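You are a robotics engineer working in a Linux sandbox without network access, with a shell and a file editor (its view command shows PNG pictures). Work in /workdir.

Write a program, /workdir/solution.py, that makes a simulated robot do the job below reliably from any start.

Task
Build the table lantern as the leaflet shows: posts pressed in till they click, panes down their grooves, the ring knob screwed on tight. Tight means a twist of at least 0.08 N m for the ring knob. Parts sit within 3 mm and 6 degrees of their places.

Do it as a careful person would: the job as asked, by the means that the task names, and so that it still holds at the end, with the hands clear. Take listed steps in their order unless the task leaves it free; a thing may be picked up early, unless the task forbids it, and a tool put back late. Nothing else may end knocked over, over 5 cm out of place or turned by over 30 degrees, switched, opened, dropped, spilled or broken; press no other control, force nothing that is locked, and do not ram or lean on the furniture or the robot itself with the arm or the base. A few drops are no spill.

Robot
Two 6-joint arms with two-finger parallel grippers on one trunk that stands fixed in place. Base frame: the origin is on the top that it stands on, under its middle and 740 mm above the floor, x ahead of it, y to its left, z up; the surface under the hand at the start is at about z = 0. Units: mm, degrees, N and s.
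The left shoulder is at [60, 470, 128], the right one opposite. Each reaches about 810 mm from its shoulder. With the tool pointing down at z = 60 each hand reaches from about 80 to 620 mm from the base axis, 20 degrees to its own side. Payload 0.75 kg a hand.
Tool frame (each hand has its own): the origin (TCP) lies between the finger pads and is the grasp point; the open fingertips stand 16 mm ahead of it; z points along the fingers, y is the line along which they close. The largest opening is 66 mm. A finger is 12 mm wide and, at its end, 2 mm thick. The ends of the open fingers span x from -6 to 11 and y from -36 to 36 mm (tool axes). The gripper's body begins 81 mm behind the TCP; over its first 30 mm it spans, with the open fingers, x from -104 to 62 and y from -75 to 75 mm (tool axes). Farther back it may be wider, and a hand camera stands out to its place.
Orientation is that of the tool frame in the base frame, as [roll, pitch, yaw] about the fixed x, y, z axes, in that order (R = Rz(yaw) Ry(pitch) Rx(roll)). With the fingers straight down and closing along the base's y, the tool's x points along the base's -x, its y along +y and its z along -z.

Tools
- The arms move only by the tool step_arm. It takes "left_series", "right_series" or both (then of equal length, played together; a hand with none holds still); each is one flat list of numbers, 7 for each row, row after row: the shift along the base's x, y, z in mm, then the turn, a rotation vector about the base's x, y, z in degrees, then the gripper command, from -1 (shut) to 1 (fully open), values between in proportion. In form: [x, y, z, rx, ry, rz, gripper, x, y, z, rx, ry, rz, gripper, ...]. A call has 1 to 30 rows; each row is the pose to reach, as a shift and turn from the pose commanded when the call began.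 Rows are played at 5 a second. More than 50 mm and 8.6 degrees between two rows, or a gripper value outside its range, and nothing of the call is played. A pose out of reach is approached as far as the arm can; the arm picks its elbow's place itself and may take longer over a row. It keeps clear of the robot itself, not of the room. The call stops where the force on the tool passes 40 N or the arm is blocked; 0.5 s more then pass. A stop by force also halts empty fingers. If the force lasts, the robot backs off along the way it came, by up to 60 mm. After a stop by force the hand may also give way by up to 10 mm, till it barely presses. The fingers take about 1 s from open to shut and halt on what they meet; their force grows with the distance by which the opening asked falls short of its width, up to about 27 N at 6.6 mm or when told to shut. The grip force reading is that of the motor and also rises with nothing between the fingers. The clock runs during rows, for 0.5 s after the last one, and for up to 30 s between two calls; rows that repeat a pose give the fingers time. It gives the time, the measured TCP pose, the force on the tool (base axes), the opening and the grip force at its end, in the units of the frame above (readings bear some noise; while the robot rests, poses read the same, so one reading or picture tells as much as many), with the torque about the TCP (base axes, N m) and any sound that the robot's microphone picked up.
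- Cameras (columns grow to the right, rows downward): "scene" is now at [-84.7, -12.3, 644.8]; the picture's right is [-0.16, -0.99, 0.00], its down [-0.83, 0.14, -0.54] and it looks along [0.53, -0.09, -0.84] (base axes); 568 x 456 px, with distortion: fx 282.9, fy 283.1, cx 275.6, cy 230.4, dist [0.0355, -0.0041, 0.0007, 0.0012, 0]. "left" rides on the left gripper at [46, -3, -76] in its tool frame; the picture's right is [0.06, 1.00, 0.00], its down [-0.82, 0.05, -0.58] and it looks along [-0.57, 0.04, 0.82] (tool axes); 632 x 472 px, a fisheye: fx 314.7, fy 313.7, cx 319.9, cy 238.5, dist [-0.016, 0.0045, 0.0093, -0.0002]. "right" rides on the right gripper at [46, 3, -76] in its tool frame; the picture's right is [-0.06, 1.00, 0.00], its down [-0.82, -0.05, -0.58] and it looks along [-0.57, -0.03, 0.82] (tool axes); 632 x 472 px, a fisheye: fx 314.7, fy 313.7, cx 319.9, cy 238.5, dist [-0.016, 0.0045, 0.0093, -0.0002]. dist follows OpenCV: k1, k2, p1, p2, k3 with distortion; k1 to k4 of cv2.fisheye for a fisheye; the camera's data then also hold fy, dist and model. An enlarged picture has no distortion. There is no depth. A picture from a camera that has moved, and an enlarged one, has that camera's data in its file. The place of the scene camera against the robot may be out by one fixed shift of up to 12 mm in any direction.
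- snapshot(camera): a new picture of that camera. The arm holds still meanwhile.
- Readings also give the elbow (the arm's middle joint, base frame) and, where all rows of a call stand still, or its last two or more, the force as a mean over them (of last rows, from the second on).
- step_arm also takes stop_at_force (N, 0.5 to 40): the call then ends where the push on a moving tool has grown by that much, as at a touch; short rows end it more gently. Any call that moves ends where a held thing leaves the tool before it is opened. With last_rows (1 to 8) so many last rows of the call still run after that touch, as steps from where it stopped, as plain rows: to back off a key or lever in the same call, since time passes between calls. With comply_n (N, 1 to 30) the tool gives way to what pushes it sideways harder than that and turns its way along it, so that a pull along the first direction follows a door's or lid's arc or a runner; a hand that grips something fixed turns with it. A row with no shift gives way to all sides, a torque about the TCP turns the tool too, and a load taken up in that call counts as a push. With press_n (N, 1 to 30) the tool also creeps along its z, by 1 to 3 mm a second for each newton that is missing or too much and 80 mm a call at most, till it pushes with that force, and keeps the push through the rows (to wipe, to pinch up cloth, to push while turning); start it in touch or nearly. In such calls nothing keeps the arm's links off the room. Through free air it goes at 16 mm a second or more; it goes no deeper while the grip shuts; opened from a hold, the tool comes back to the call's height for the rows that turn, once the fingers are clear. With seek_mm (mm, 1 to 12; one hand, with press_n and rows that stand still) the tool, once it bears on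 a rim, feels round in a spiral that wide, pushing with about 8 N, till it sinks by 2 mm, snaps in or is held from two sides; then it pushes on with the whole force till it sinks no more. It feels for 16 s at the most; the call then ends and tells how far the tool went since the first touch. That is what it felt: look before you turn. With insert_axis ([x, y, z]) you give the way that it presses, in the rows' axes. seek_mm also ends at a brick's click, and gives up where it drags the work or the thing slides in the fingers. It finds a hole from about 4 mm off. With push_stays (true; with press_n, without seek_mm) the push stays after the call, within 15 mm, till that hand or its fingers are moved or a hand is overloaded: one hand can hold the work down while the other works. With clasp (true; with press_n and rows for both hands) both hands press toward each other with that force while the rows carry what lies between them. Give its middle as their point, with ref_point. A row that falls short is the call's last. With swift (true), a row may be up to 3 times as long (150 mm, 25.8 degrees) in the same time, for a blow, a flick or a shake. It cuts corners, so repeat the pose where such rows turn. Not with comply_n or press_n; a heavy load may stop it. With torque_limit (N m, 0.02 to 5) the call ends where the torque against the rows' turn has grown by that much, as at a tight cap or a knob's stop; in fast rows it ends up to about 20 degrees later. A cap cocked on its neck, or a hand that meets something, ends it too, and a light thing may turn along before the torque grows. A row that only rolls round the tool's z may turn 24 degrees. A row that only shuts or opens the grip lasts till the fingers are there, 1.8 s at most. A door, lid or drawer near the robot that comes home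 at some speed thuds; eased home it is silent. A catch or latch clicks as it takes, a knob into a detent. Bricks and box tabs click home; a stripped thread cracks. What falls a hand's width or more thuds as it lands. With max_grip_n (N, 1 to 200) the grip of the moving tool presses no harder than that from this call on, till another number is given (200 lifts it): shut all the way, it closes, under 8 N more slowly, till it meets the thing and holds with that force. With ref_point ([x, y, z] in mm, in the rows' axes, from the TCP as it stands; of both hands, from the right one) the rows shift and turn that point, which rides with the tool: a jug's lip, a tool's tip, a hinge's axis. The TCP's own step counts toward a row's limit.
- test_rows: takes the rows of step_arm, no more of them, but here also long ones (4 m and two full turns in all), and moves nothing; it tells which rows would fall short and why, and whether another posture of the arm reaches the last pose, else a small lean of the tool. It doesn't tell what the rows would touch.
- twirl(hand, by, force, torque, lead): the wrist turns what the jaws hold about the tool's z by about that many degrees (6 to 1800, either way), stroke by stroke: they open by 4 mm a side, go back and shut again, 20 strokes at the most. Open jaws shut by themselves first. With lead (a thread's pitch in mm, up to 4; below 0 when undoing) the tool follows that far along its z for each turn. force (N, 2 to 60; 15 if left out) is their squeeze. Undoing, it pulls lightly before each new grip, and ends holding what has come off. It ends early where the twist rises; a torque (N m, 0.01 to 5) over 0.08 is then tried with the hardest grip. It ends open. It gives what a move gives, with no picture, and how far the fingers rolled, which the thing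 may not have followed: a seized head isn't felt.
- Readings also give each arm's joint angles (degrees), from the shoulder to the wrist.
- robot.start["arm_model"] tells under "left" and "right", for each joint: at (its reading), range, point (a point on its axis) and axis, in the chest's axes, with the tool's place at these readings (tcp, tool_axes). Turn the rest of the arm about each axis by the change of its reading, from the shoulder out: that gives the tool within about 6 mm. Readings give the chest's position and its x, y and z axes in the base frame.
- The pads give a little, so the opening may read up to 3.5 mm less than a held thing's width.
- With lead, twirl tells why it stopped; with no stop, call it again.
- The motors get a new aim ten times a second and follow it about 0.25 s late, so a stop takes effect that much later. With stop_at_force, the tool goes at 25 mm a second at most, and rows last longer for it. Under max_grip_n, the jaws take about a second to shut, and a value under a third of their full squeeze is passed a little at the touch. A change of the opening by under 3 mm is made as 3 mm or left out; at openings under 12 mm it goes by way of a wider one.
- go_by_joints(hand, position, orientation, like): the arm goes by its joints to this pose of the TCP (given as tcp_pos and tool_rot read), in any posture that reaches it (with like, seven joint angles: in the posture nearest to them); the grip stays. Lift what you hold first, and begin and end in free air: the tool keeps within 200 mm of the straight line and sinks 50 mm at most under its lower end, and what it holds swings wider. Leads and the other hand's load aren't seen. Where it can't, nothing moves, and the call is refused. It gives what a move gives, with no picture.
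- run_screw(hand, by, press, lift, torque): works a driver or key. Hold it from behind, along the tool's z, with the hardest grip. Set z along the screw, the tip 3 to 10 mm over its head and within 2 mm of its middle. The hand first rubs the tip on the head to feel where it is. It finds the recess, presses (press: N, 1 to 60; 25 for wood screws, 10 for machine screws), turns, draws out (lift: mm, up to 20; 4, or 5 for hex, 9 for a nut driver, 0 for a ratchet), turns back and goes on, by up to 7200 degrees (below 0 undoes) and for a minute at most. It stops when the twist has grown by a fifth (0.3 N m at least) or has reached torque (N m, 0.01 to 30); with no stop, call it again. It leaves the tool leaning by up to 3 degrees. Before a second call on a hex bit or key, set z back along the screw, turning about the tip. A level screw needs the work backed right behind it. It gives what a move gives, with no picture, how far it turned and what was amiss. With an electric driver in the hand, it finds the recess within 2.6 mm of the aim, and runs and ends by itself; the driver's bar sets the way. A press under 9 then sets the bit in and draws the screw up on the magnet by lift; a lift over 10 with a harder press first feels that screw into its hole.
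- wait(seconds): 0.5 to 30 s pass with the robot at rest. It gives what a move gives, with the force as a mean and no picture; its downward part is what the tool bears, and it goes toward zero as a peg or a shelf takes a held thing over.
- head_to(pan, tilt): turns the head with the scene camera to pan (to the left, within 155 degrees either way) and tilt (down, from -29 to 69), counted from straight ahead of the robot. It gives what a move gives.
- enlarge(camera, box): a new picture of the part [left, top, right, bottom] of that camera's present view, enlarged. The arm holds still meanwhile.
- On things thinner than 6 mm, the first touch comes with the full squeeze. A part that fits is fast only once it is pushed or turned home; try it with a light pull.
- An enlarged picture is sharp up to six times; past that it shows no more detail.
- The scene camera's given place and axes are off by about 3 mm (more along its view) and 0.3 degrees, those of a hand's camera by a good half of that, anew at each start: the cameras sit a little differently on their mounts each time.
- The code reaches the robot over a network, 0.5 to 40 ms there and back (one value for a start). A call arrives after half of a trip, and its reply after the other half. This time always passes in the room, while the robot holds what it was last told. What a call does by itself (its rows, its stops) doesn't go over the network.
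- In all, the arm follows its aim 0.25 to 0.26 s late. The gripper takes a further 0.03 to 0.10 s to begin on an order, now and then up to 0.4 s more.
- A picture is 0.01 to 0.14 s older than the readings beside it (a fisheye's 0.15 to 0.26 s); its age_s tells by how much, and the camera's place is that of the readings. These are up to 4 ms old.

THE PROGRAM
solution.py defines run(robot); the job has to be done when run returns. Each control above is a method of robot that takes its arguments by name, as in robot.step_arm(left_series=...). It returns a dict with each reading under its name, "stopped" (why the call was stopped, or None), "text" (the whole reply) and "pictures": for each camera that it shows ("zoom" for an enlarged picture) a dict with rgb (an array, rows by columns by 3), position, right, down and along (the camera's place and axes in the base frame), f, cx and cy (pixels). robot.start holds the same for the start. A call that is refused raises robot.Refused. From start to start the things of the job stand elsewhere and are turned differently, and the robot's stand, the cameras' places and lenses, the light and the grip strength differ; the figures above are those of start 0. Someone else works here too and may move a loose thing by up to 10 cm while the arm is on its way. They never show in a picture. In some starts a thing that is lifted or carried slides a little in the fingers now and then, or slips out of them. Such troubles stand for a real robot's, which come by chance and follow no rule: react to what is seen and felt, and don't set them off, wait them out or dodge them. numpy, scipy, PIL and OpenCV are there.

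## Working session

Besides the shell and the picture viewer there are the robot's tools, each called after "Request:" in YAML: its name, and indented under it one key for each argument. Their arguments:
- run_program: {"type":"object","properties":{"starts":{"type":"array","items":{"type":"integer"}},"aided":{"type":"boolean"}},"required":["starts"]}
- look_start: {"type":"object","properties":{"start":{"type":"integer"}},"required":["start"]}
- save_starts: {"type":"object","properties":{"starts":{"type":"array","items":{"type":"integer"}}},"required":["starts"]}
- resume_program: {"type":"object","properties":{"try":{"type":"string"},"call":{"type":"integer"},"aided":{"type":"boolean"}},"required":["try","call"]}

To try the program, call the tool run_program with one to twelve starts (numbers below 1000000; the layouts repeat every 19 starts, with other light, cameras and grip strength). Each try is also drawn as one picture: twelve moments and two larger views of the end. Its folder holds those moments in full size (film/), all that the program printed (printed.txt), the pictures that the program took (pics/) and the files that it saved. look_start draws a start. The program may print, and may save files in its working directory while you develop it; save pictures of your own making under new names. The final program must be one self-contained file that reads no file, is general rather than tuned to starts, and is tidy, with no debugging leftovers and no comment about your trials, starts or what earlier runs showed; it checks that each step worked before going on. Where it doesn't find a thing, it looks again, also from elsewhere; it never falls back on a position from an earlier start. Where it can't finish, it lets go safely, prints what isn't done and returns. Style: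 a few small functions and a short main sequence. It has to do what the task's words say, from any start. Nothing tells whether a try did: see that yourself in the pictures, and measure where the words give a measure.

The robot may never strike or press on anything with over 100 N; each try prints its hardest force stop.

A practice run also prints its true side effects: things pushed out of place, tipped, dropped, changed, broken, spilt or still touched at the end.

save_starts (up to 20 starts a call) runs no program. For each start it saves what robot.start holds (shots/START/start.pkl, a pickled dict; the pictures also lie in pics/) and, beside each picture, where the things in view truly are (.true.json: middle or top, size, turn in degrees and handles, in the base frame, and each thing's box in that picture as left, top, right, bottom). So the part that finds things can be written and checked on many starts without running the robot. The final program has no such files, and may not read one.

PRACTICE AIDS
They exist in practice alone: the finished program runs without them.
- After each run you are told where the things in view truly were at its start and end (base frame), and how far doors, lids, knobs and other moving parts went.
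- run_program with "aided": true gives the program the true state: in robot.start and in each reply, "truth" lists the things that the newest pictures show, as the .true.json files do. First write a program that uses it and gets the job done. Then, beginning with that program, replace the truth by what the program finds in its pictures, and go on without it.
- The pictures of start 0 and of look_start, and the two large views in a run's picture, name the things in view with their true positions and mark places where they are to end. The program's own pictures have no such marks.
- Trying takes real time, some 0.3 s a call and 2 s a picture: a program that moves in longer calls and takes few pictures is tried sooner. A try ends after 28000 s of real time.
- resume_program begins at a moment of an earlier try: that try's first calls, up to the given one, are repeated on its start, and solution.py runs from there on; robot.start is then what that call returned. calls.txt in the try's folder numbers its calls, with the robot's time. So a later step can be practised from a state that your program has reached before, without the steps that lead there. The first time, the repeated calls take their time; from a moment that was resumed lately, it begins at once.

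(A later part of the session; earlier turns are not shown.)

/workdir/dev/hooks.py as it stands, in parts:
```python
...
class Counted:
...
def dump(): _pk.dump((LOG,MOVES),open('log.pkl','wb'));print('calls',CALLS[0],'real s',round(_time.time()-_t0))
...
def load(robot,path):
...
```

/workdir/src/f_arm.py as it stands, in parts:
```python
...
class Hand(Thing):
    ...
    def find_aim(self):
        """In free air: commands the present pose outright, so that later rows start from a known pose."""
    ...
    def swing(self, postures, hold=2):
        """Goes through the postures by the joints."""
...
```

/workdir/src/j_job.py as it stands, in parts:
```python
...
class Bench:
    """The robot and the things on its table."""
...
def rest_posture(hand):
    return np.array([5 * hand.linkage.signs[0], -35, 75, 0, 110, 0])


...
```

```bash
cd /workdir && cat src/j_job.py dev/hooks.py dev/x5.py
```

```text
# ---------------------------------------------------------------- the job

class Bench:
    """The robot and the things on its table."""

    def __init__(self, robot):
        self.robot, self.belief = robot, Belief()
        Thing(self.belief, 'robot', robot_shape())
        self.scene = Camera(self.belief, robot, 'scene', None, camera_pose(robot.start['pictures']['scene']), spread(7, 0.3))
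        self.hands = self.left, self.right = [Hand(self.belief, robot, side) for side in ('left', 'right')]

    def cameras(self, hand):
        return [hand.camera, self.scene] + [h.camera for h in self.hands if h is not hand and np.abs(h.q - rest_posture(h)).max() > 5]


def rest_posture(hand):
    return np.array([5 * hand.linkage.signs[0], -35, 75, 0, 110, 0])


def park(hand):
    if np.abs(hand.q - rest_posture(hand)).max() > 5:
        travel(hand, rest_posture(hand))


def peer(hand, point, yaws, distance=280):
    """Takes the hand's camera to the easiest place from which it sees the point along one of these yaws."""
    ahead = apply(hand.camera.local, [0, 0, distance])
    poses = holds(point, yaws, (-30, -20, -10), ahead)
    cost = effort(hand, poses[None])
    cost[cost < np.inf] += 200 / (clearance(hand, hand.angles(poses[cost < np.inf])) - 35).clip(1e-6)
    if cost.min() > 100:
        raise Trouble(f'the {hand.name} hand has no place to look from')
    hand.opening = 66
    travel(hand, hand.angles(poses[cost.argmin()]))


def in_fingers(part, mm, degrees):
    """The covariance of the held part's twist for these errors in the tool frame, at the pads."""
    A = carry(inv(part.local) @ shift(*PAD))
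    return A @ spread(mm, degrees) @ A.T


def pick(bench, hand, part, hold):
    """Grips the part and lifts it."""
    kind, giver = part.kind, part.parent if isinstance(part.parent, Hand) else None
    sought = part if giver else part.parent or part
    hand.opening = kind.opening
    travel(hand, hand.angles(part.pose @ hold @ shift(z=-kind.depth)) - 2 * SHOULDER)
    hand.camera.look(sought, least=0.3)
    hand.line(part.pose @ hold @ shift(z=-kind.depth), 20)
    hand.line(part.pose @ hold, 10)
    hand.camera.look(sought, least=0.3)
    hand.settle(part.pose @ hold, PAD, 1.5)
    hand.grip(0)
    print('gap', hand.gap, 'hold error', twist_of(inv(hold) @ inv(part.pose) @ hand.pose))
    part.attach(hand)
    part.doubt(in_fingers(part, [0.3, 5, 0.3], [5, 0.3, 5]))
    hand.belief.learn(hand, part, inv(hold), inv(in_fingers(part, [100, 0.3, 100], [0.3, 100, 0.4])))
    if giver:
        giver.grip(56)
        giver.line(giver.pose @ shift(z=-60), 12)
    else:
        hand.line(shift(z=kind.lift) @ hand.pose, 6, hold=2)
    print('held', twist_of(part.local))
    if kind is not PANE:
        part.doubt(in_fingers(part, 0.5, 2))
        hand.camera.look(part)
    print('held', twist_of(part.local), hand.reply[hand.name + '_force'])


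def hand_over(bench, giver, taker, part, kind):
    """Passes the part to the other hand in the air, which takes it as that kind."""
    random = np.random.default_rng(0)
    meetings = poses_of(shift(300, 0, 220), np.c_[random.uniform(-120, 120, (4000, 3)), Rotation.random(4000, 0).as_rotvec(degrees=True)])
    options = [(hold, meetings @ inv(part.local), np.array([meetings @ hold @ shift(z=z) for z in (-kind.depth - 20, 0)])) for hold in kind.holds]
    best = (np.inf,)
    for hold, giving, taking in options:
        cost = effort(giver, np.array([giving, giving @ shift(z=-60)])) + effort(taker, taking)
        for i in np.argsort(cost)[:10]:
            room = min(clearance(giver, giver.angles(giving[i])), clearance(taker, taker.angles(taking[:, i]), 66, ignore=[part]).min())
            best = min(best, (cost[i] + 100 / max(room - 30, 1e-6), hold, giving[i]), key=lambda o: o[0])
    print('meet', best[0], twist_of(best[2]))
    travel(giver, giver.angles(best[2]))
    part.doubt(in_fingers(part, 0.5, 2))
    giver.camera.look(part)
    part.kind = kind
    pick(bench, taker, part, best[1])


def offset(part, seat, place):
    """The part's twist from its place on the seat."""
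    return twist_of(inv(seat.pose @ place) @ part.pose)


def line_up(bench, hand, part, seat, place, height):
    """Holds the part where the shoulder alone, lowering it by height, takes it to its entry."""
    q = hand.angles(seat.pose @ place @ shift(z=part.kind.entry) @ inv(part.local))
    reach = norm((part.pose[:3, 3] - hand.linkage.shoulder)[:2])
    hand.settle(hand.pose_at(q - SHOULDER * np.degrees(height / reach)), apply(part.local, [0, 0, part.kind.foot]))


def watch(bench, hand, part, seat):
    for camera in bench.cameras(hand):
        camera.look(seat, part, least=0.45)
    print('held', twist_of(part.local))


def enter(hand, part, seat, place, depth):
    """Lowers the part to this depth below its entry, at first by the shoulder alone, so that the other
    joints stay where they stick."""
    drop = offset(part, seat, place)[2] - part.kind.entry + 4
    reach = norm((part.pose[:3, 3] - hand.linkage.shoulder)[:2])
    arc = np.linspace(hand.q, hand.q + np.degrees(drop / reach) * SHOULDER, 5)[1:]
    end = seat.pose @ place @ shift(z=part.kind.entry - depth) @ inv(part.local)
    hand.follow([*arc, arc[-1], *hand.straight(hand.pose_at(arc[-1]), end, 3)], free=False)


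def put_in(bench, hand, part, seat, place):
    kind = part.kind
    travel(hand, hand.angles(seat.pose @ place @ shift(z=kind.entry) @ inv(part.local)) - 3 * SHOULDER)
    print('held', twist_of(part.local))
    part.doubt(in_fingers(part, [1.5, 0.1, 1.5], [0.1, 1.5, 0.1]))
    watch(bench, hand, part, seat)
    for attempt in range(4):
        line_up(bench, hand, part, seat, place, 5)
        print('hover', offset(part, seat, place))
        watch(bench, hand, part, seat)
        line_up(bench, hand, part, seat, place, 4)
        print('hover', offset(part, seat, place))
        enter(hand, part, seat, place, 10)
        print('enter', offset(part, seat, place), hand.reply[hand.name + '_force'])
        if offset(part, seat, place)[2] < kind.entry - 4.5:
            break
        hand.line(seat.pose @ place @ shift(z=kind.entry + 10) @ inv(part.local), 5)
    else:
        raise Trouble('no entry')
    for z in [z for z in (105, 80, 40) if z < kind.entry] + [-2]:
        hand.line(seat.pose @ place @ shift(z=z) @ inv(part.local), 4, free=False)
        print('down', z, offset(part, seat, place), hand.reply[hand.name + '_force'], hand.reply[hand.name + '_ft_torque'])
        if offset(part, seat, place)[2] > z + 6:
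            raise Trouble('stuck')


def let_go(bench, hand, part, seat, place):
    hand.line(hand.pose @ shift(z=-0.5), free=False)
    hand.grip(part.kind.opening)
    part.put(seat, place, spread(1, 1))
    hand.line(hand.pose @ shift(z=-part.kind.depth), 12, hold=2)
    for camera in bench.cameras(hand):
        camera.look(seat, part, least=0.45)
    print('left at', offset(part, seat, place))
# ---- development hooks (never part of the final file)
import pickle as _pk, os as _os, time as _time, sys as _sys
np.set_printoptions(precision=1,suppress=True,linewidth=200)
LOG=[];CALLS=[0];_t0=_time.time()
class Counted:
    def __init__(s,robot): s._r=robot;s.start=robot.start;s.Refused=robot.Refused;s.truth=robot.start.get('truth');s.clock=0
    def __getattr__(s,n):
        f=getattr(s._r,n)
        def g(**k):
            r=f(**k);CALLS[0]+=1
            if r.get('truth'): s.truth=r['truth']
            s.clock=r.get('clock',s.clock)
            if r.get('stopped') or 'out of reach' in r.get('text',''): print('   !!',n,r.get('stopped'),[l[:200] for l in r['text'].split('\n') if 'out of reach' in l])
            snd=[l for l in r.get('text','').split('\n') if any(w in l.lower() for w in('sound','click','thud','crack','heard'))]
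            if snd: print('   ~~',snd)
            return r
        return g
def _draw(view,shape,T,others,name,T0=None):
    im=((view.rgb/255.)**0.7*255).astype(np.uint8)[:,:,::-1].copy()
    s=visible(view,shape,T,others,3000)
    if len(s[0]):
        d=misfit(view,s,T[None],False)[0]
        for p,e in zip(view.project(apply(T,s[0])),d): cv2.circle(im,tuple(np.rint(p).astype(int)),0 if e<1.5 else 1,(0,255,0) if e<1.5 else (0,0,255),-1)
    cv2.putText(im,name,(5,18),0,.55,(0,255,255),1)
    _os.makedirs('fits',exist_ok=True);cv2.imwrite('fits/'+name.split(' ')[0]+'.jpg',im,[1,92]);return len(s[0])
_fit=fit;_last=[None]
def fit(views,shape,T,cov,others=(),**k):
    f=_fit(views,shape,T,cov,others,**k);_last[0]=(f,T,cov,others);return f
_see=Camera.see
def see(self,view,thing,shape,*a,**k):
    C=self.belief.error(self,thing);s=_see(self,view,thing,shape,*a,**k);f,T,cov,others=_last[0];t=twist_of(inv(T)@f.pose)
    n=_draw(view,shape,f.pose,others,f'{len(LOG):03d} {self.name} {thing.name} {f.score:.2f}')
    print(f'  [{len(LOG):03d} c{CALLS[0]}] {self.name}>{thing.name} {f.score:.2f} n{n} d{t} chi{t@inv(C+spread(.2,.1))@t:.0f} sd{np.sqrt(np.diag(self.belief.error(self,thing)))}')
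    hands=[h for h in self.belief.nodes if isinstance(h,Hand)]
    LOG.append(dict(cam=self.name,thing=thing.name,parent=getattr(thing.parent,'name',None),rel=inv(view.pose)@f.pose,sure=f.sureness,score=f.score,call=CALLS[0],world=thing.pose,readings={h.name:h.joints.reading for h in hands},eye=view.pose,T=T,cov=cov))
    return s
Camera.see=see
MOVES=[]
_play=Hand.play
def play(self,aims,**k):
    r=_play(self,aims,**k);p=self.reply
    MOVES.append(dict(h=self.name,call=CALLS[0],aim=self.aim.copy(),bias=self.bias.copy(),reading=self.joints.reading,force=p[self.name+'_force'],torque=p[self.name+'_ft_torque'],gap=self.gap,ok=r))
    return r
Hand.play=play
def dump(): _pk.dump((LOG,MOVES),open('log.pkl','wb'));print('calls',CALLS[0],'real s',round(_time.time()-_t0))
def true_pose(t):
    x,y,z=t['centre'];n=t['name']
    if 'knob' in n: return shift(x,y,z)@turn(z=t['yaw'])@turn(x=t['tilt']+.5*(t['tilt']>100))@shift(z=-23)
    dz={'cast':17,'snow':57,'bees':35,'top ':6,'corn':56,'post':10.5,'pane':12.5}.get(n[:4],37.5 if 'roof' in n else 132.5)
    T=shift(x,y,z-dz)@turn(z=t['yaw'])
    if abs(T[2,3])<1.1: T[2,3]=0
    return T
class _P(_pk.Pickler):
    def persistent_id(s,o):
        if isinstance(o,Counted): return 'robot'
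        for k in ('Kind','Shape'):
            pass
        if isinstance(o,type) and globals().get(o.__name__) is o: return o.__name__
        if isinstance(o,Kind):
            for k,v in globals().items():
                if v is o: return k
def save(bench,tag):
    with open(f'state_{tag}.pkl','wb') as f: _P(f).dump((bench,CALLS[0]))
    print(f'SAVED {tag} at call {CALLS[0]} clock {bench.robot.clock}')
def load(robot,path):
    class U(_pk.Unpickler):
        def persistent_load(s,k): return robot if k=='robot' else globals()[k]
    bench,CALLS[0]=U(open(path,'rb')).load()
    for n in bench.belief.nodes:
        if isinstance(n,Part): n.shape=n.kind.shape
        if isinstance(n,Hand) and not hasattr(n,'bias'): n.bias=np.zeros(6)
        if isinstance(n,Hand) and not hasattr(n,'mount'): n.mount=inv(Hand(Belief(),robot,n.name).read)@camera_pose(robot.start['pictures'][n.name]) if 'right' in robot.start.get('pictures',{}) and 'arm_model' in robot.start else Hand(Belief(),Off(3),n.name).mount
    return bench
def from_truth(bench):
    B=bench.belief;tr=bench.robot.start['truth'];flat=spread([3,3,.1],[.05,.05,2])
    P=lambda key:true_pose([t for t in tr if t['name'].startswith(key)][0])
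    bench.base,bench.candle,bench.frame,bench.roof=(Part(B,k,None,P(n),flat) for k,n in((BASE,'cast'),(CANDLE,'bees'),(FRAME,'top'),(ROOF,'lantern roof')))
    bench.knob=Part(B,KNOB,None,P('ring'),spread(2,3))
    bench.post_board=Thing(B,'post board',board_shape((100,35),21,4.8),None,P('post b'),flat)
    bench.pane_board=Thing(B,'pane board',board_shape((100,60),25,(2.25,46.6)),None,P('pane b'),flat)
    Thing(B,'leaflet',Shape().box((210,97),0,265),None,P('lantern leaflet'))
    bench.posts=[Part(B,POST,bench.post_board,shift(x,0,20.5),spread([.4,.4,.3],[1,1,1])) for x in SLOTS]
    bench.panes=[Part(B,PANE,bench.pane_board,shift(x,0,25)@turn(y=-1.75)@turn(z=90)@shift(z=-18),spread([.7,.5,.3],[1.5,.2,.4])) for x in SLOTS]
def told(bench,key):
    print('   truth',[(t['centre'],t['yaw'],t['tilt']) for t in bench.robot.truth or [] if key in t['name']])
class Off:
    Refused=KeyError;clock=0
    def __init__(s,n): s.start=_pk.load(open(f'/workdir/shots/{n}/start.pkl','rb'))
def job(b,hand,part,place):
    t0=_time.time();places=np.array([b.base.pose@place@turn(z=a) for a in part.kind.turns])
    cost,hand,hold,pl=choose([hand],part,places);print('==',part.name,cost,round(_time.time()-t0,1),twist_of(hold) if hand else '');pl=inv(b.base.pose)@pl
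    pick(b,hand,part,hold);save(b,'held%d'%CALLS[0]);put_in(b,hand,part,b.base,pl);return pl
def click(b,h,p,pl):
    for f in (10,14,18,22,26):
        s=h.press(f,apply(p.local,[0,0,0]));print('press',f,s,offset(p,b.base,pl))
        if s:break
SPIN=np.array([0,0,0,0,0,1.])
def rep(h,tag,b,p,place): print(tag,'off',twist_of(inv(b.base.pose@place)@h.pose@shift(z=31))[:3],'spin %.1f aim-read %.2f'%(h.joints.reading[5],h.aim[5]-h.joints.reading[5]),h.reply['left_force'],h.reply['left_ft_torque'],h.gap)
def run(robot):
    robot=Counted(robot);b=load(robot,'/workdir/runs/014_start3/state_survey.pkl');h=b.left;p=b.base
    try:
        goal=shift(285,25,0)@turn(z=yaw_of(p.pose)-40)
        c=effort(h,np.array([p.pose@p.kind.holds,goal@p.kind.holds]));hold=p.kind.holds[c.argmin()]
        pick(b,h,p,hold)
        def rep(tag): print(tag,twist_of(p.pose),h.reply['left_force'],h.reply['left_ft_torque'],h.gap)
        T=p.pose
        for z in (3,6,9,12):
            h.line(shift(z=z)@T@inv(p.local),3,free=False,hold=3);rep('up %d'%z)
        h.line(T@inv(p.local),3,free=False);rep('down')
        h.line(goal@inv(p.local),6,free=False);rep('dragged')
        h.camera.look(p);rep('seen');b.scene.look(p);rep('seen')
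        h.line(h.pose,free=False);rep('relaxed')
        h.grip(66);p.attach(None);h.line(h.pose@shift(z=-40));b.scene.look(p);rep('end');told(b,'cast')
    finally: dump()
```

```bash
cd /workdir && cat dev/lay.py dev/x2.py dev/x3.py dev/x4.py; cat /tmp/o2.py; ls shots/0 shots/0/pics; ls runs | tail -5; cat build.py last.sh fits.sh
```

```text
import json,numpy as np,cv2
ims=[]
for s in range(19):
    th=json.load(open(f'/workdir/shots/{s}/pics/000_scene.true.json'))['things']
    im=np.full((290,420,3),255,np.uint8);P=lambda x,y:(int(210-y*0.35),int(260-x*0.35))
    for y in(470,-470): cv2.circle(im,P(60,y),int(105*.35),(0,0,0),1);cv2.circle(im,P(60,y),int(490*.35),(200,200,255),1)
    cv2.circle(im,P(0,0),int(45*.35),(0,0,0),1)
    for t in th:
        a=np.radians(t['yaw']);R=np.array([[np.cos(a),-np.sin(a)],[np.sin(a),np.cos(a)]])
        c=(np.array([[1,1],[-1,1],[-1,-1],[1,-1]])*np.array(t['size'][:2])/2)@R.T+t['centre'][:2]
        col={'cast lantern base':(0,0,255),'ring knob':(255,0,255),'beeswax candle':(0,180,255),'top frame':(255,0,0),'lantern roof':(0,150,0)}.get(t['name'],(90,90,90))
        cv2.polylines(im,[np.array([P(*p) for p in c])],True,col,1,cv2.LINE_AA)
    cv2.putText(im,f'{s} n={len(th)}',(5,15),0,.5,(0,0,0));im[-1]=0;im[:,-1]=0;ims.append(im)
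ims.append(ims[0]*0)
cv2.imwrite('/tmp/m.png',np.vstack([np.hstack(ims[i:i+4]) for i in range(0,20,4)]))
def run(robot):
    robot=Counted(robot);B=Belief()
    h=Hand(B,robot,'left');rng=np.random.default_rng(1)
    try:
        q=np.array([-50,0,70,0,105,0.]);T=h.linkage.tool(q)
        r=robot.go_by_joints(hand='left',position=T[:3,3].tolist(),orientation=Rotation.from_matrix(T[:3,:3]).as_euler('xyz',degrees=True).tolist());h.note(r);h.aim=q
        print(r['text'][:400]);print(h.joints.reading-q)
        for k in range(14):
            g=np.array([rng.uniform(-70,0),rng.uniform(-20,25),rng.uniform(40,100),rng.uniform(-30,30),0,rng.uniform(-150,150)]);g[4]=min(120,180-g[1]-g[2]-rng.uniform(0,30))
            if h.linkage.tool(g)[2,3]<200: continue
            n=int(np.abs(g-h.aim).sum()/8)+1;h.play(list(np.linspace(h.aim,g,n+1)[1:])+[g]*3)
        g=np.array([-60,20,45,5,110,30.]);n=int(np.abs(g-h.aim).sum()/8)+1;h.play(list(np.linspace(h.aim,g,n+1)[1:])+[g]*3)
        for k in range(90):
            a=g+rng.uniform(-1,1,6)*(1.2 if k<60 else .7)
            h.play([a]*3)
            if k%6==0: h.play([a]*3);h.play([a]*8)
        for j in (1,2,4):
            for s in [1]*12+[-1]*12:
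                a=h.aim.copy();a[j]+=s*.2;h.play([a]*2)
    finally: dump()
def run(robot):
    robot=Counted(robot);B=Belief()
    h=Hand(B,robot,'left');rng=np.random.default_rng(1)
    def tip(): return apply(turn(z=60)@h.read,[0,0,85])
    try:
        for q in (np.array([-60,20,45,0,115,30.]),np.array([-60,15,80,0,85,30.])):
            T=h.linkage.tool(q)
            r=robot.go_by_joints(hand='left',position=T[:3,3].tolist(),orientation=Rotation.from_matrix(T[:3,:3]).as_euler('xyz',degrees=True).tolist());h.note(r);h.aim=q
            for name,d,rows in (('0.02mm',[0,0,.02,0,0,0],1),('0.2mm',[0,0,.2,0,0,0],1),('0.6mm',[0,0,.6,0,0,0],1),('0.6mm x6 rows',[0,0,.6,0,0,0],6),('spin',[0,0,0,0,0,.3],1),('2mm',[0,0,2,0,0,0],1)):
                P=[];Q=[]
                for k in range(12):
                    s=(-1)**k;h.note(robot.step_arm(left_series=[float(x) for i in range(rows+2) for x in [*(np.array(d)*s*min(1,(i+1)/rows)),1]]));P.append(tip());Q.append(h.joints.reading)
                print(name,'tip',(np.diff(P,axis=0).std(0)).round(2).tolist(),'joints',np.diff(Q,axis=0).std(0).round(2).tolist())
    finally: dump()
def job(b,hand,part,place):
    t0=_time.time();places=np.array([b.base.pose@place@turn(z=a) for a in part.kind.turns])
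    cost,hand,hold,pl=choose([hand],part,places);print('==',part.name,cost,round(_time.time()-t0,1),twist_of(hold) if hand else '');pl=inv(b.base.pose)@pl
    pick(b,hand,part,hold);put_in(b,hand,part,b.base,pl);return pl
def run(robot):
    robot=Counted(robot);b=Bench(robot);from_truth(b)
    try:
        for h in b.hands:
            h.find_aim();h.swing([h.q+[0,-15,0,0,0,0],rest_posture(h)],hold=3);h.camera.look(h)
        for t in (b.base,b.frame,b.roof,b.candle,b.post_board,b.pane_board,b.knob): b.scene.look(t)
        for h in b.hands:
            for yaw,z in ((-60,220),(60,160)):
                t=b.pane_board if h is b.left else b.roof
                travel(h,h.angles(shift(t.pose[0,3]-30,t.pose[1,3],z+50)@turn(z=yaw)@turn(y=180)));h.camera.look(t)
            park(h)
        save(b,'survey')
        pl=job(b,b.right,b.candle,shift(z=24));let_go(b,b.right,b.candle,b.base,pl);told(b,'candle');park(b.right)
        save(b,'candle')
        pl=job(b,b.left,b.posts[0],shift(50,50,24));save(b,'post')
        h=b.left
        for z in (-15,-20,-25,-30,-35,-40):
            h.line(b.base.pose@pl@shift(z=z)@inv(b.posts[0].local),3,free=False)
            print('down',z,offset(b.posts[0],b.base,pl),h.reply['left_force'],h.reply['left_ft_torque'])
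            if abs(h.reply['left_force'][2])>30:break
        let_go(b,h,b.posts[0],b.base,pl);told(b,'post')
    finally: dump()
exec(open('/workdir/solution.py').read())
import warnings;warnings.simplefilter('ignore')
b=Bench(Off(3));L,R=b.hands
X,Y=np.arange(420,159,-20),np.arange(200,-121,-20)
P=np.array([[[shift(x,y)@turn(z=a) for a in range(0,90,10)] for y in Y] for x in X])
def cost(h,kind,place,H):
    T=np.array([place@turn(z=a)@k for a in kind.turns[:4] for k in H])
    A=P[...,None,:,:]@T
    return effort(h,np.array([shift(z=kind.entry+5)@A,A])).min(-1)
H=holds((0,0,84),(0,),range(-30,31,10))
pane=np.max([cost(L,PANE,turn(z=a)@shift(0,50,24),H) for a in QUARTERS],0)
kl,kr=(cost(h,KNOB,shift(z=210),holds((0,0,29),(0,),(0,),(0,0,5))) for h in(L,R))
fr=cost(R,FRAME,shift(z=140),holds((0,50.5,7.5),(0,180),range(-40,41,10)));ro=cost(R,ROOF,shift(z=144),holds((0,0,55),(0,),range(-40,41,10)))
ca=cost(R,CANDLE,shift(z=24),holds((0,0,50),range(0,90,20),range(-50,51,10)))
def show(n,C):
    print(n,' '.join('%4d'%y for y in Y))
    for x,r in zip(X,C): print(x,' '.join('   .' if not v else '%4d'%v for v in r))
show('pan',(pane<99).sum(-1))
show('all',((pane<99)&(np.minimum(kl,kr)<99)&(fr<99)&(ro<99)&(ca<99)).sum(-1))
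show('kno',(kl<99).any(-1)*1+(kr<99).any(-1)*2+10*(fr<99).any(-1)+100*(ro<99).any(-1))
shots/0:
pics
start.pkl

shots/0/pics:
000_left.json
000_left.png
000_left.true.json
000_right.json
000_right.png
000_right.true.json
000_scene.json
000_scene.png
000_scene.true.json
019_start3
020_start3
021_start3
022_start3
023_start3
import sys,glob
s=''.join(open(f).read() for f in sorted(glob.glob('/workdir/src/*.py')) )
s=''.join(open(f).read() for f in sorted(glob.glob('/workdir/src/*.py'),key=lambda f:f.replace('b2_','b_z')))
for f in sys.argv[1:]: s+='\n\n'+open(f).read()
open('/workdir/solution.py','w').write(s)
print(len(s.splitlines()),'lines')
import runpy;runpy.run_path('/workdir/solution.py')
#!/bin/bash
# last.sh [n-th last] : printed text of a run
cat $(ls -d /workdir/runs/* | tail -${1:-1} | head -1)/printed.txt | cut -c1-${2:-150}
#!/bin/bash
# fits.sh run cols scale n1 n2 ...
d=$(ls -d /workdir/runs/$1*); c=$2; s=$3; shift 3; f=""
for n in "$@"; do f="$f $d/fits/$(printf %03d $n).jpg"; done
python3 /workdir/mont.py /tmp/m.png $c $s $f
```

```bash
cd /workdir && python3 dev/lay.py && python3 -c "
import json
d=json.load(open('shots/9/pics/000_scene.true.json'))
print(d.keys())
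for t in d['things']: print(t)
" | cut -c1-260
```

```text
dict_keys(['time_s', 'things'])
{'name': 'cast lantern base', 'centre': [357.0, -45.0, 17.0], 'size': [132.0, 132.0, 34.0], 'yaw': 167.0, 'tilt': 0, 'foot_top_z': [0.0, 34.0], 'box': [239, 197, 288, 240]}
{'name': 'snowflake pane', 'centre': [414.0, 229.0, 64.0], 'size': [91.0, 3.0, 114.0], 'yaw': 1.0, 'tilt': 2, 'foot_top_z': [7.0, 121.0], 'box': [153, 178, 170, 225]}
{'name': 'snowflake pane', 'centre': [415.0, 179.0, 64.0], 'size': [91.0, 3.0, 114.0], 'yaw': 1.0, 'tilt': 2, 'foot_top_z': [7.0, 121.0], 'box': [174, 180, 187, 221]}
{'name': 'snowflake pane', 'centre': [416.0, 129.0, 64.0], 'size': [91.0, 3.0, 114.0], 'yaw': 1.0, 'tilt': 2, 'foot_top_z': [7.0, 121.0], 'box': [194, 175, 205, 220]}
{'name': 'snowflake pane', 'centre': [417.0, 79.0, 64.0], 'size': [91.0, 3.0, 114.0], 'yaw': 1.0, 'tilt': 2, 'foot_top_z': [7.0, 121.0], 'box': [212, 171, 223, 217]}
{'name': 'beeswax candle', 'centre': [207.0, -402.0, 35.0], 'size': [40.0, 40.0, 70.0], 'yaw': 114.0, 'tilt': 0, 'foot_top_z': [0.0, 70.0], 'box': [392, 227, 420, 253]}
{'name': 'top frame', 'centre': [293.0, -206.0, 6.0], 'size': [122.0, 122.0, 12.0], 'yaw': -95.0, 'tilt': 0, 'foot_top_z': [0.0, 12.0], 'box': [300, 210, 349, 250]}
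{'name': 'lantern roof', 'centre': [446.0, -255.0, 38.0], 'size': [116.0, 116.0, 75.0], 'yaw': -94.0, 'tilt': 0, 'foot_top_z': [0.0, 75.0], 'box': [305, 170, 349, 203]}
{'name': 'corner post', 'centre': [157.0, 243.0, 76.0], 'size': [16.0, 16.0, 138.0], 'yaw': -71.0, 'tilt': 0, 'foot_top_z': [7.0, 145.0], 'box': [129, 276, 161, 303]}
{'name': 'corner post', 'centre': [173.0, 196.0, 76.0], 'size': [16.0, 16.0, 138.0], 'yaw': -71.0, 'tilt': 0, 'foot_top_z': [7.0, 145.0], 'box': [155, 265, 181, 293]}
{'name': 'corner post', 'centre': [189.0, 149.0, 76.0], 'size': [16.0, 16.0, 138.0], 'yaw': -71.0, 'tilt': 0, 'foot_top_z': [7.0, 145.0], 'box': [178, 255, 201, 284]}
{'name': 'corner post', 'centre': [205.0, 101.0, 76.0], 'size': [16.0, 16.0, 138.0], 'yaw': -71.0, 'tilt': 0, 'foot_top_z': [7.0, 145.0], 'box': [201, 246, 220, 275]}
{'name': 'ring knob', 'centre': [139.0, -209.0, 8.0], 'size': [36.0, 23.0, 46.0], 'yaw': -95.0, 'tilt': 105, 'foot_top_z': [-9.0, 25.0], 'box': [333, 270, 347, 288]}
{'name': 'pane board', 'centre': [415.0, 152.0, 13.0], 'size': [200.0, 120.0, 25.0], 'yaw': -89.0, 'tilt': 0, 'foot_top_z': [0.0, 25.0], 'box': [159, 189, 232, 234]}
{'name': 'post board', 'centre': [181.0, 172.0, 11.0], 'size': [200.0, 70.0, 21.0], 'yaw': -71.0, 'tilt': 0, 'foot_top_z': [0.0, 21.0], 'box': [144, 257, 231, 319]}
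{'name': 'lantern leaflet', 'centre': [629.0, -113.0, 133.0], 'size': [420.0, 193.0, 265.0], 'yaw': -90.0, 'tilt': 0, 'foot_top_z': [0.0, 265.0], 'box': [193, 64, 341, 182]}
```

View /tmp/m.png

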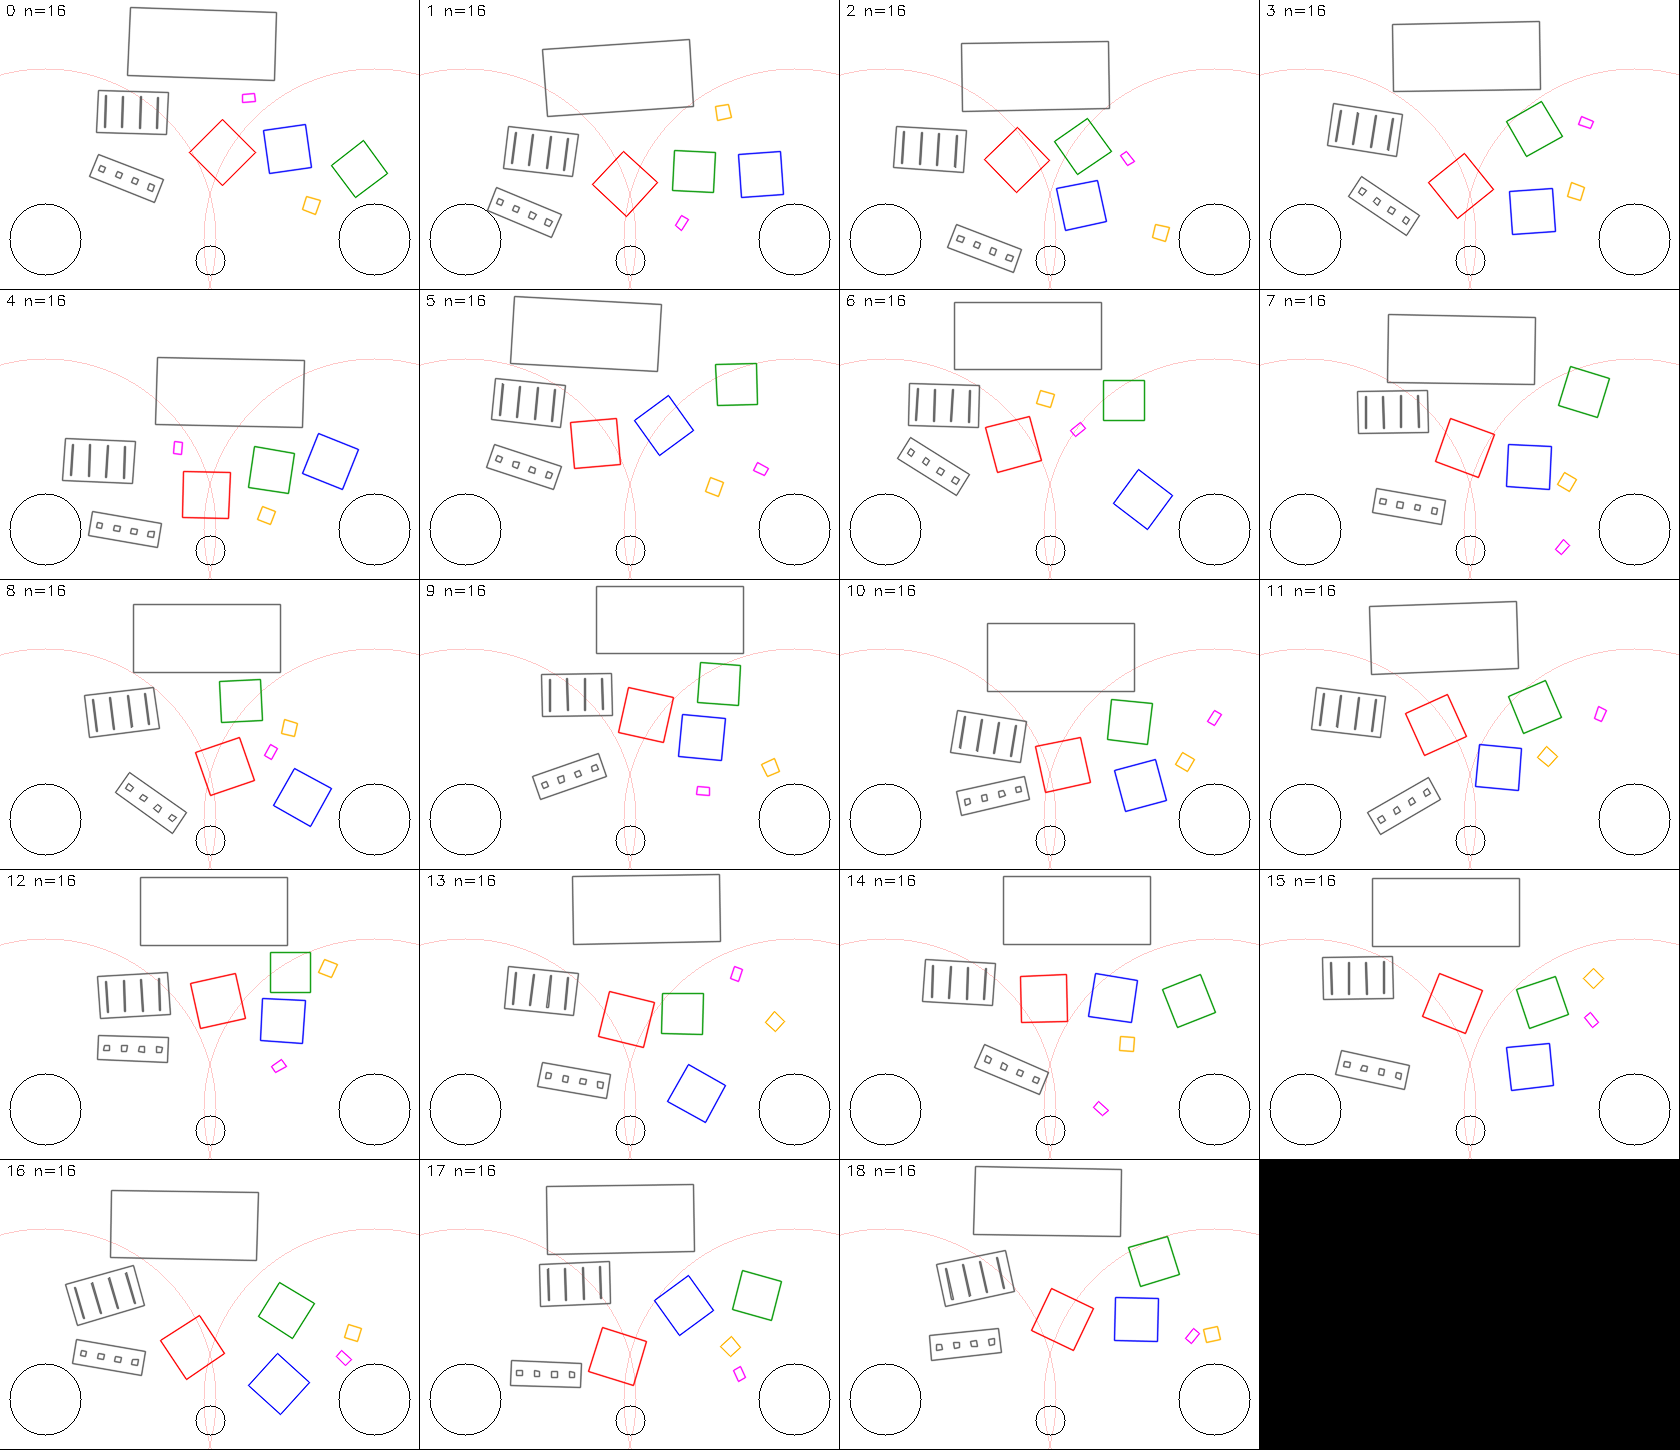

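View /workdir/start0/pics/000_scene.png

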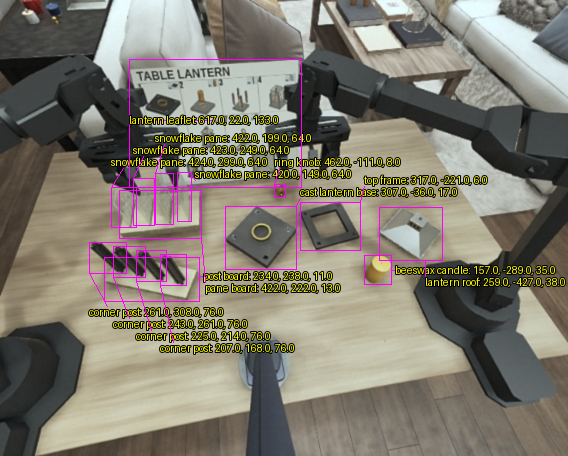

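```bash
cd /workdir && cat > dev/x6.py <<'EOF'
def run(robot):
    robot=Counted(robot);b=Bench(robot)
    for h in b.hands:
        h.find_aim();h.swing([h.q+[0,-15,0,0,0,0],rest_posture(h)],hold=3)
    d=b.scene.data;H,W=d['rgb'].shape[:2];tiles=[]
    for i,j in itertools.product(range(3),range(3)):
        box=np.clip([i*W//3-6,j*H//3-6,(i+1)*W//3+6,(j+1)*H//3+6],0,[W,H,W,H]).tolist()
        tiles.append(robot.enlarge(camera='scene',box=box)['pictures']['zoom'])
    print(tiles[0]['rgb'].shape,tiles[0]['f'],robot.start['head pan, tilt'] if 'head pan, tilt' in robot.start else list(robot.start))
    _pk.dump((robot.start,tiles,[h.reply for h in b.hands]),open('tiles.pkl','wb'));dump()
EOF
python3 build.py dev/hooks.py dev/x6.py
```

```text
1206 lines
```

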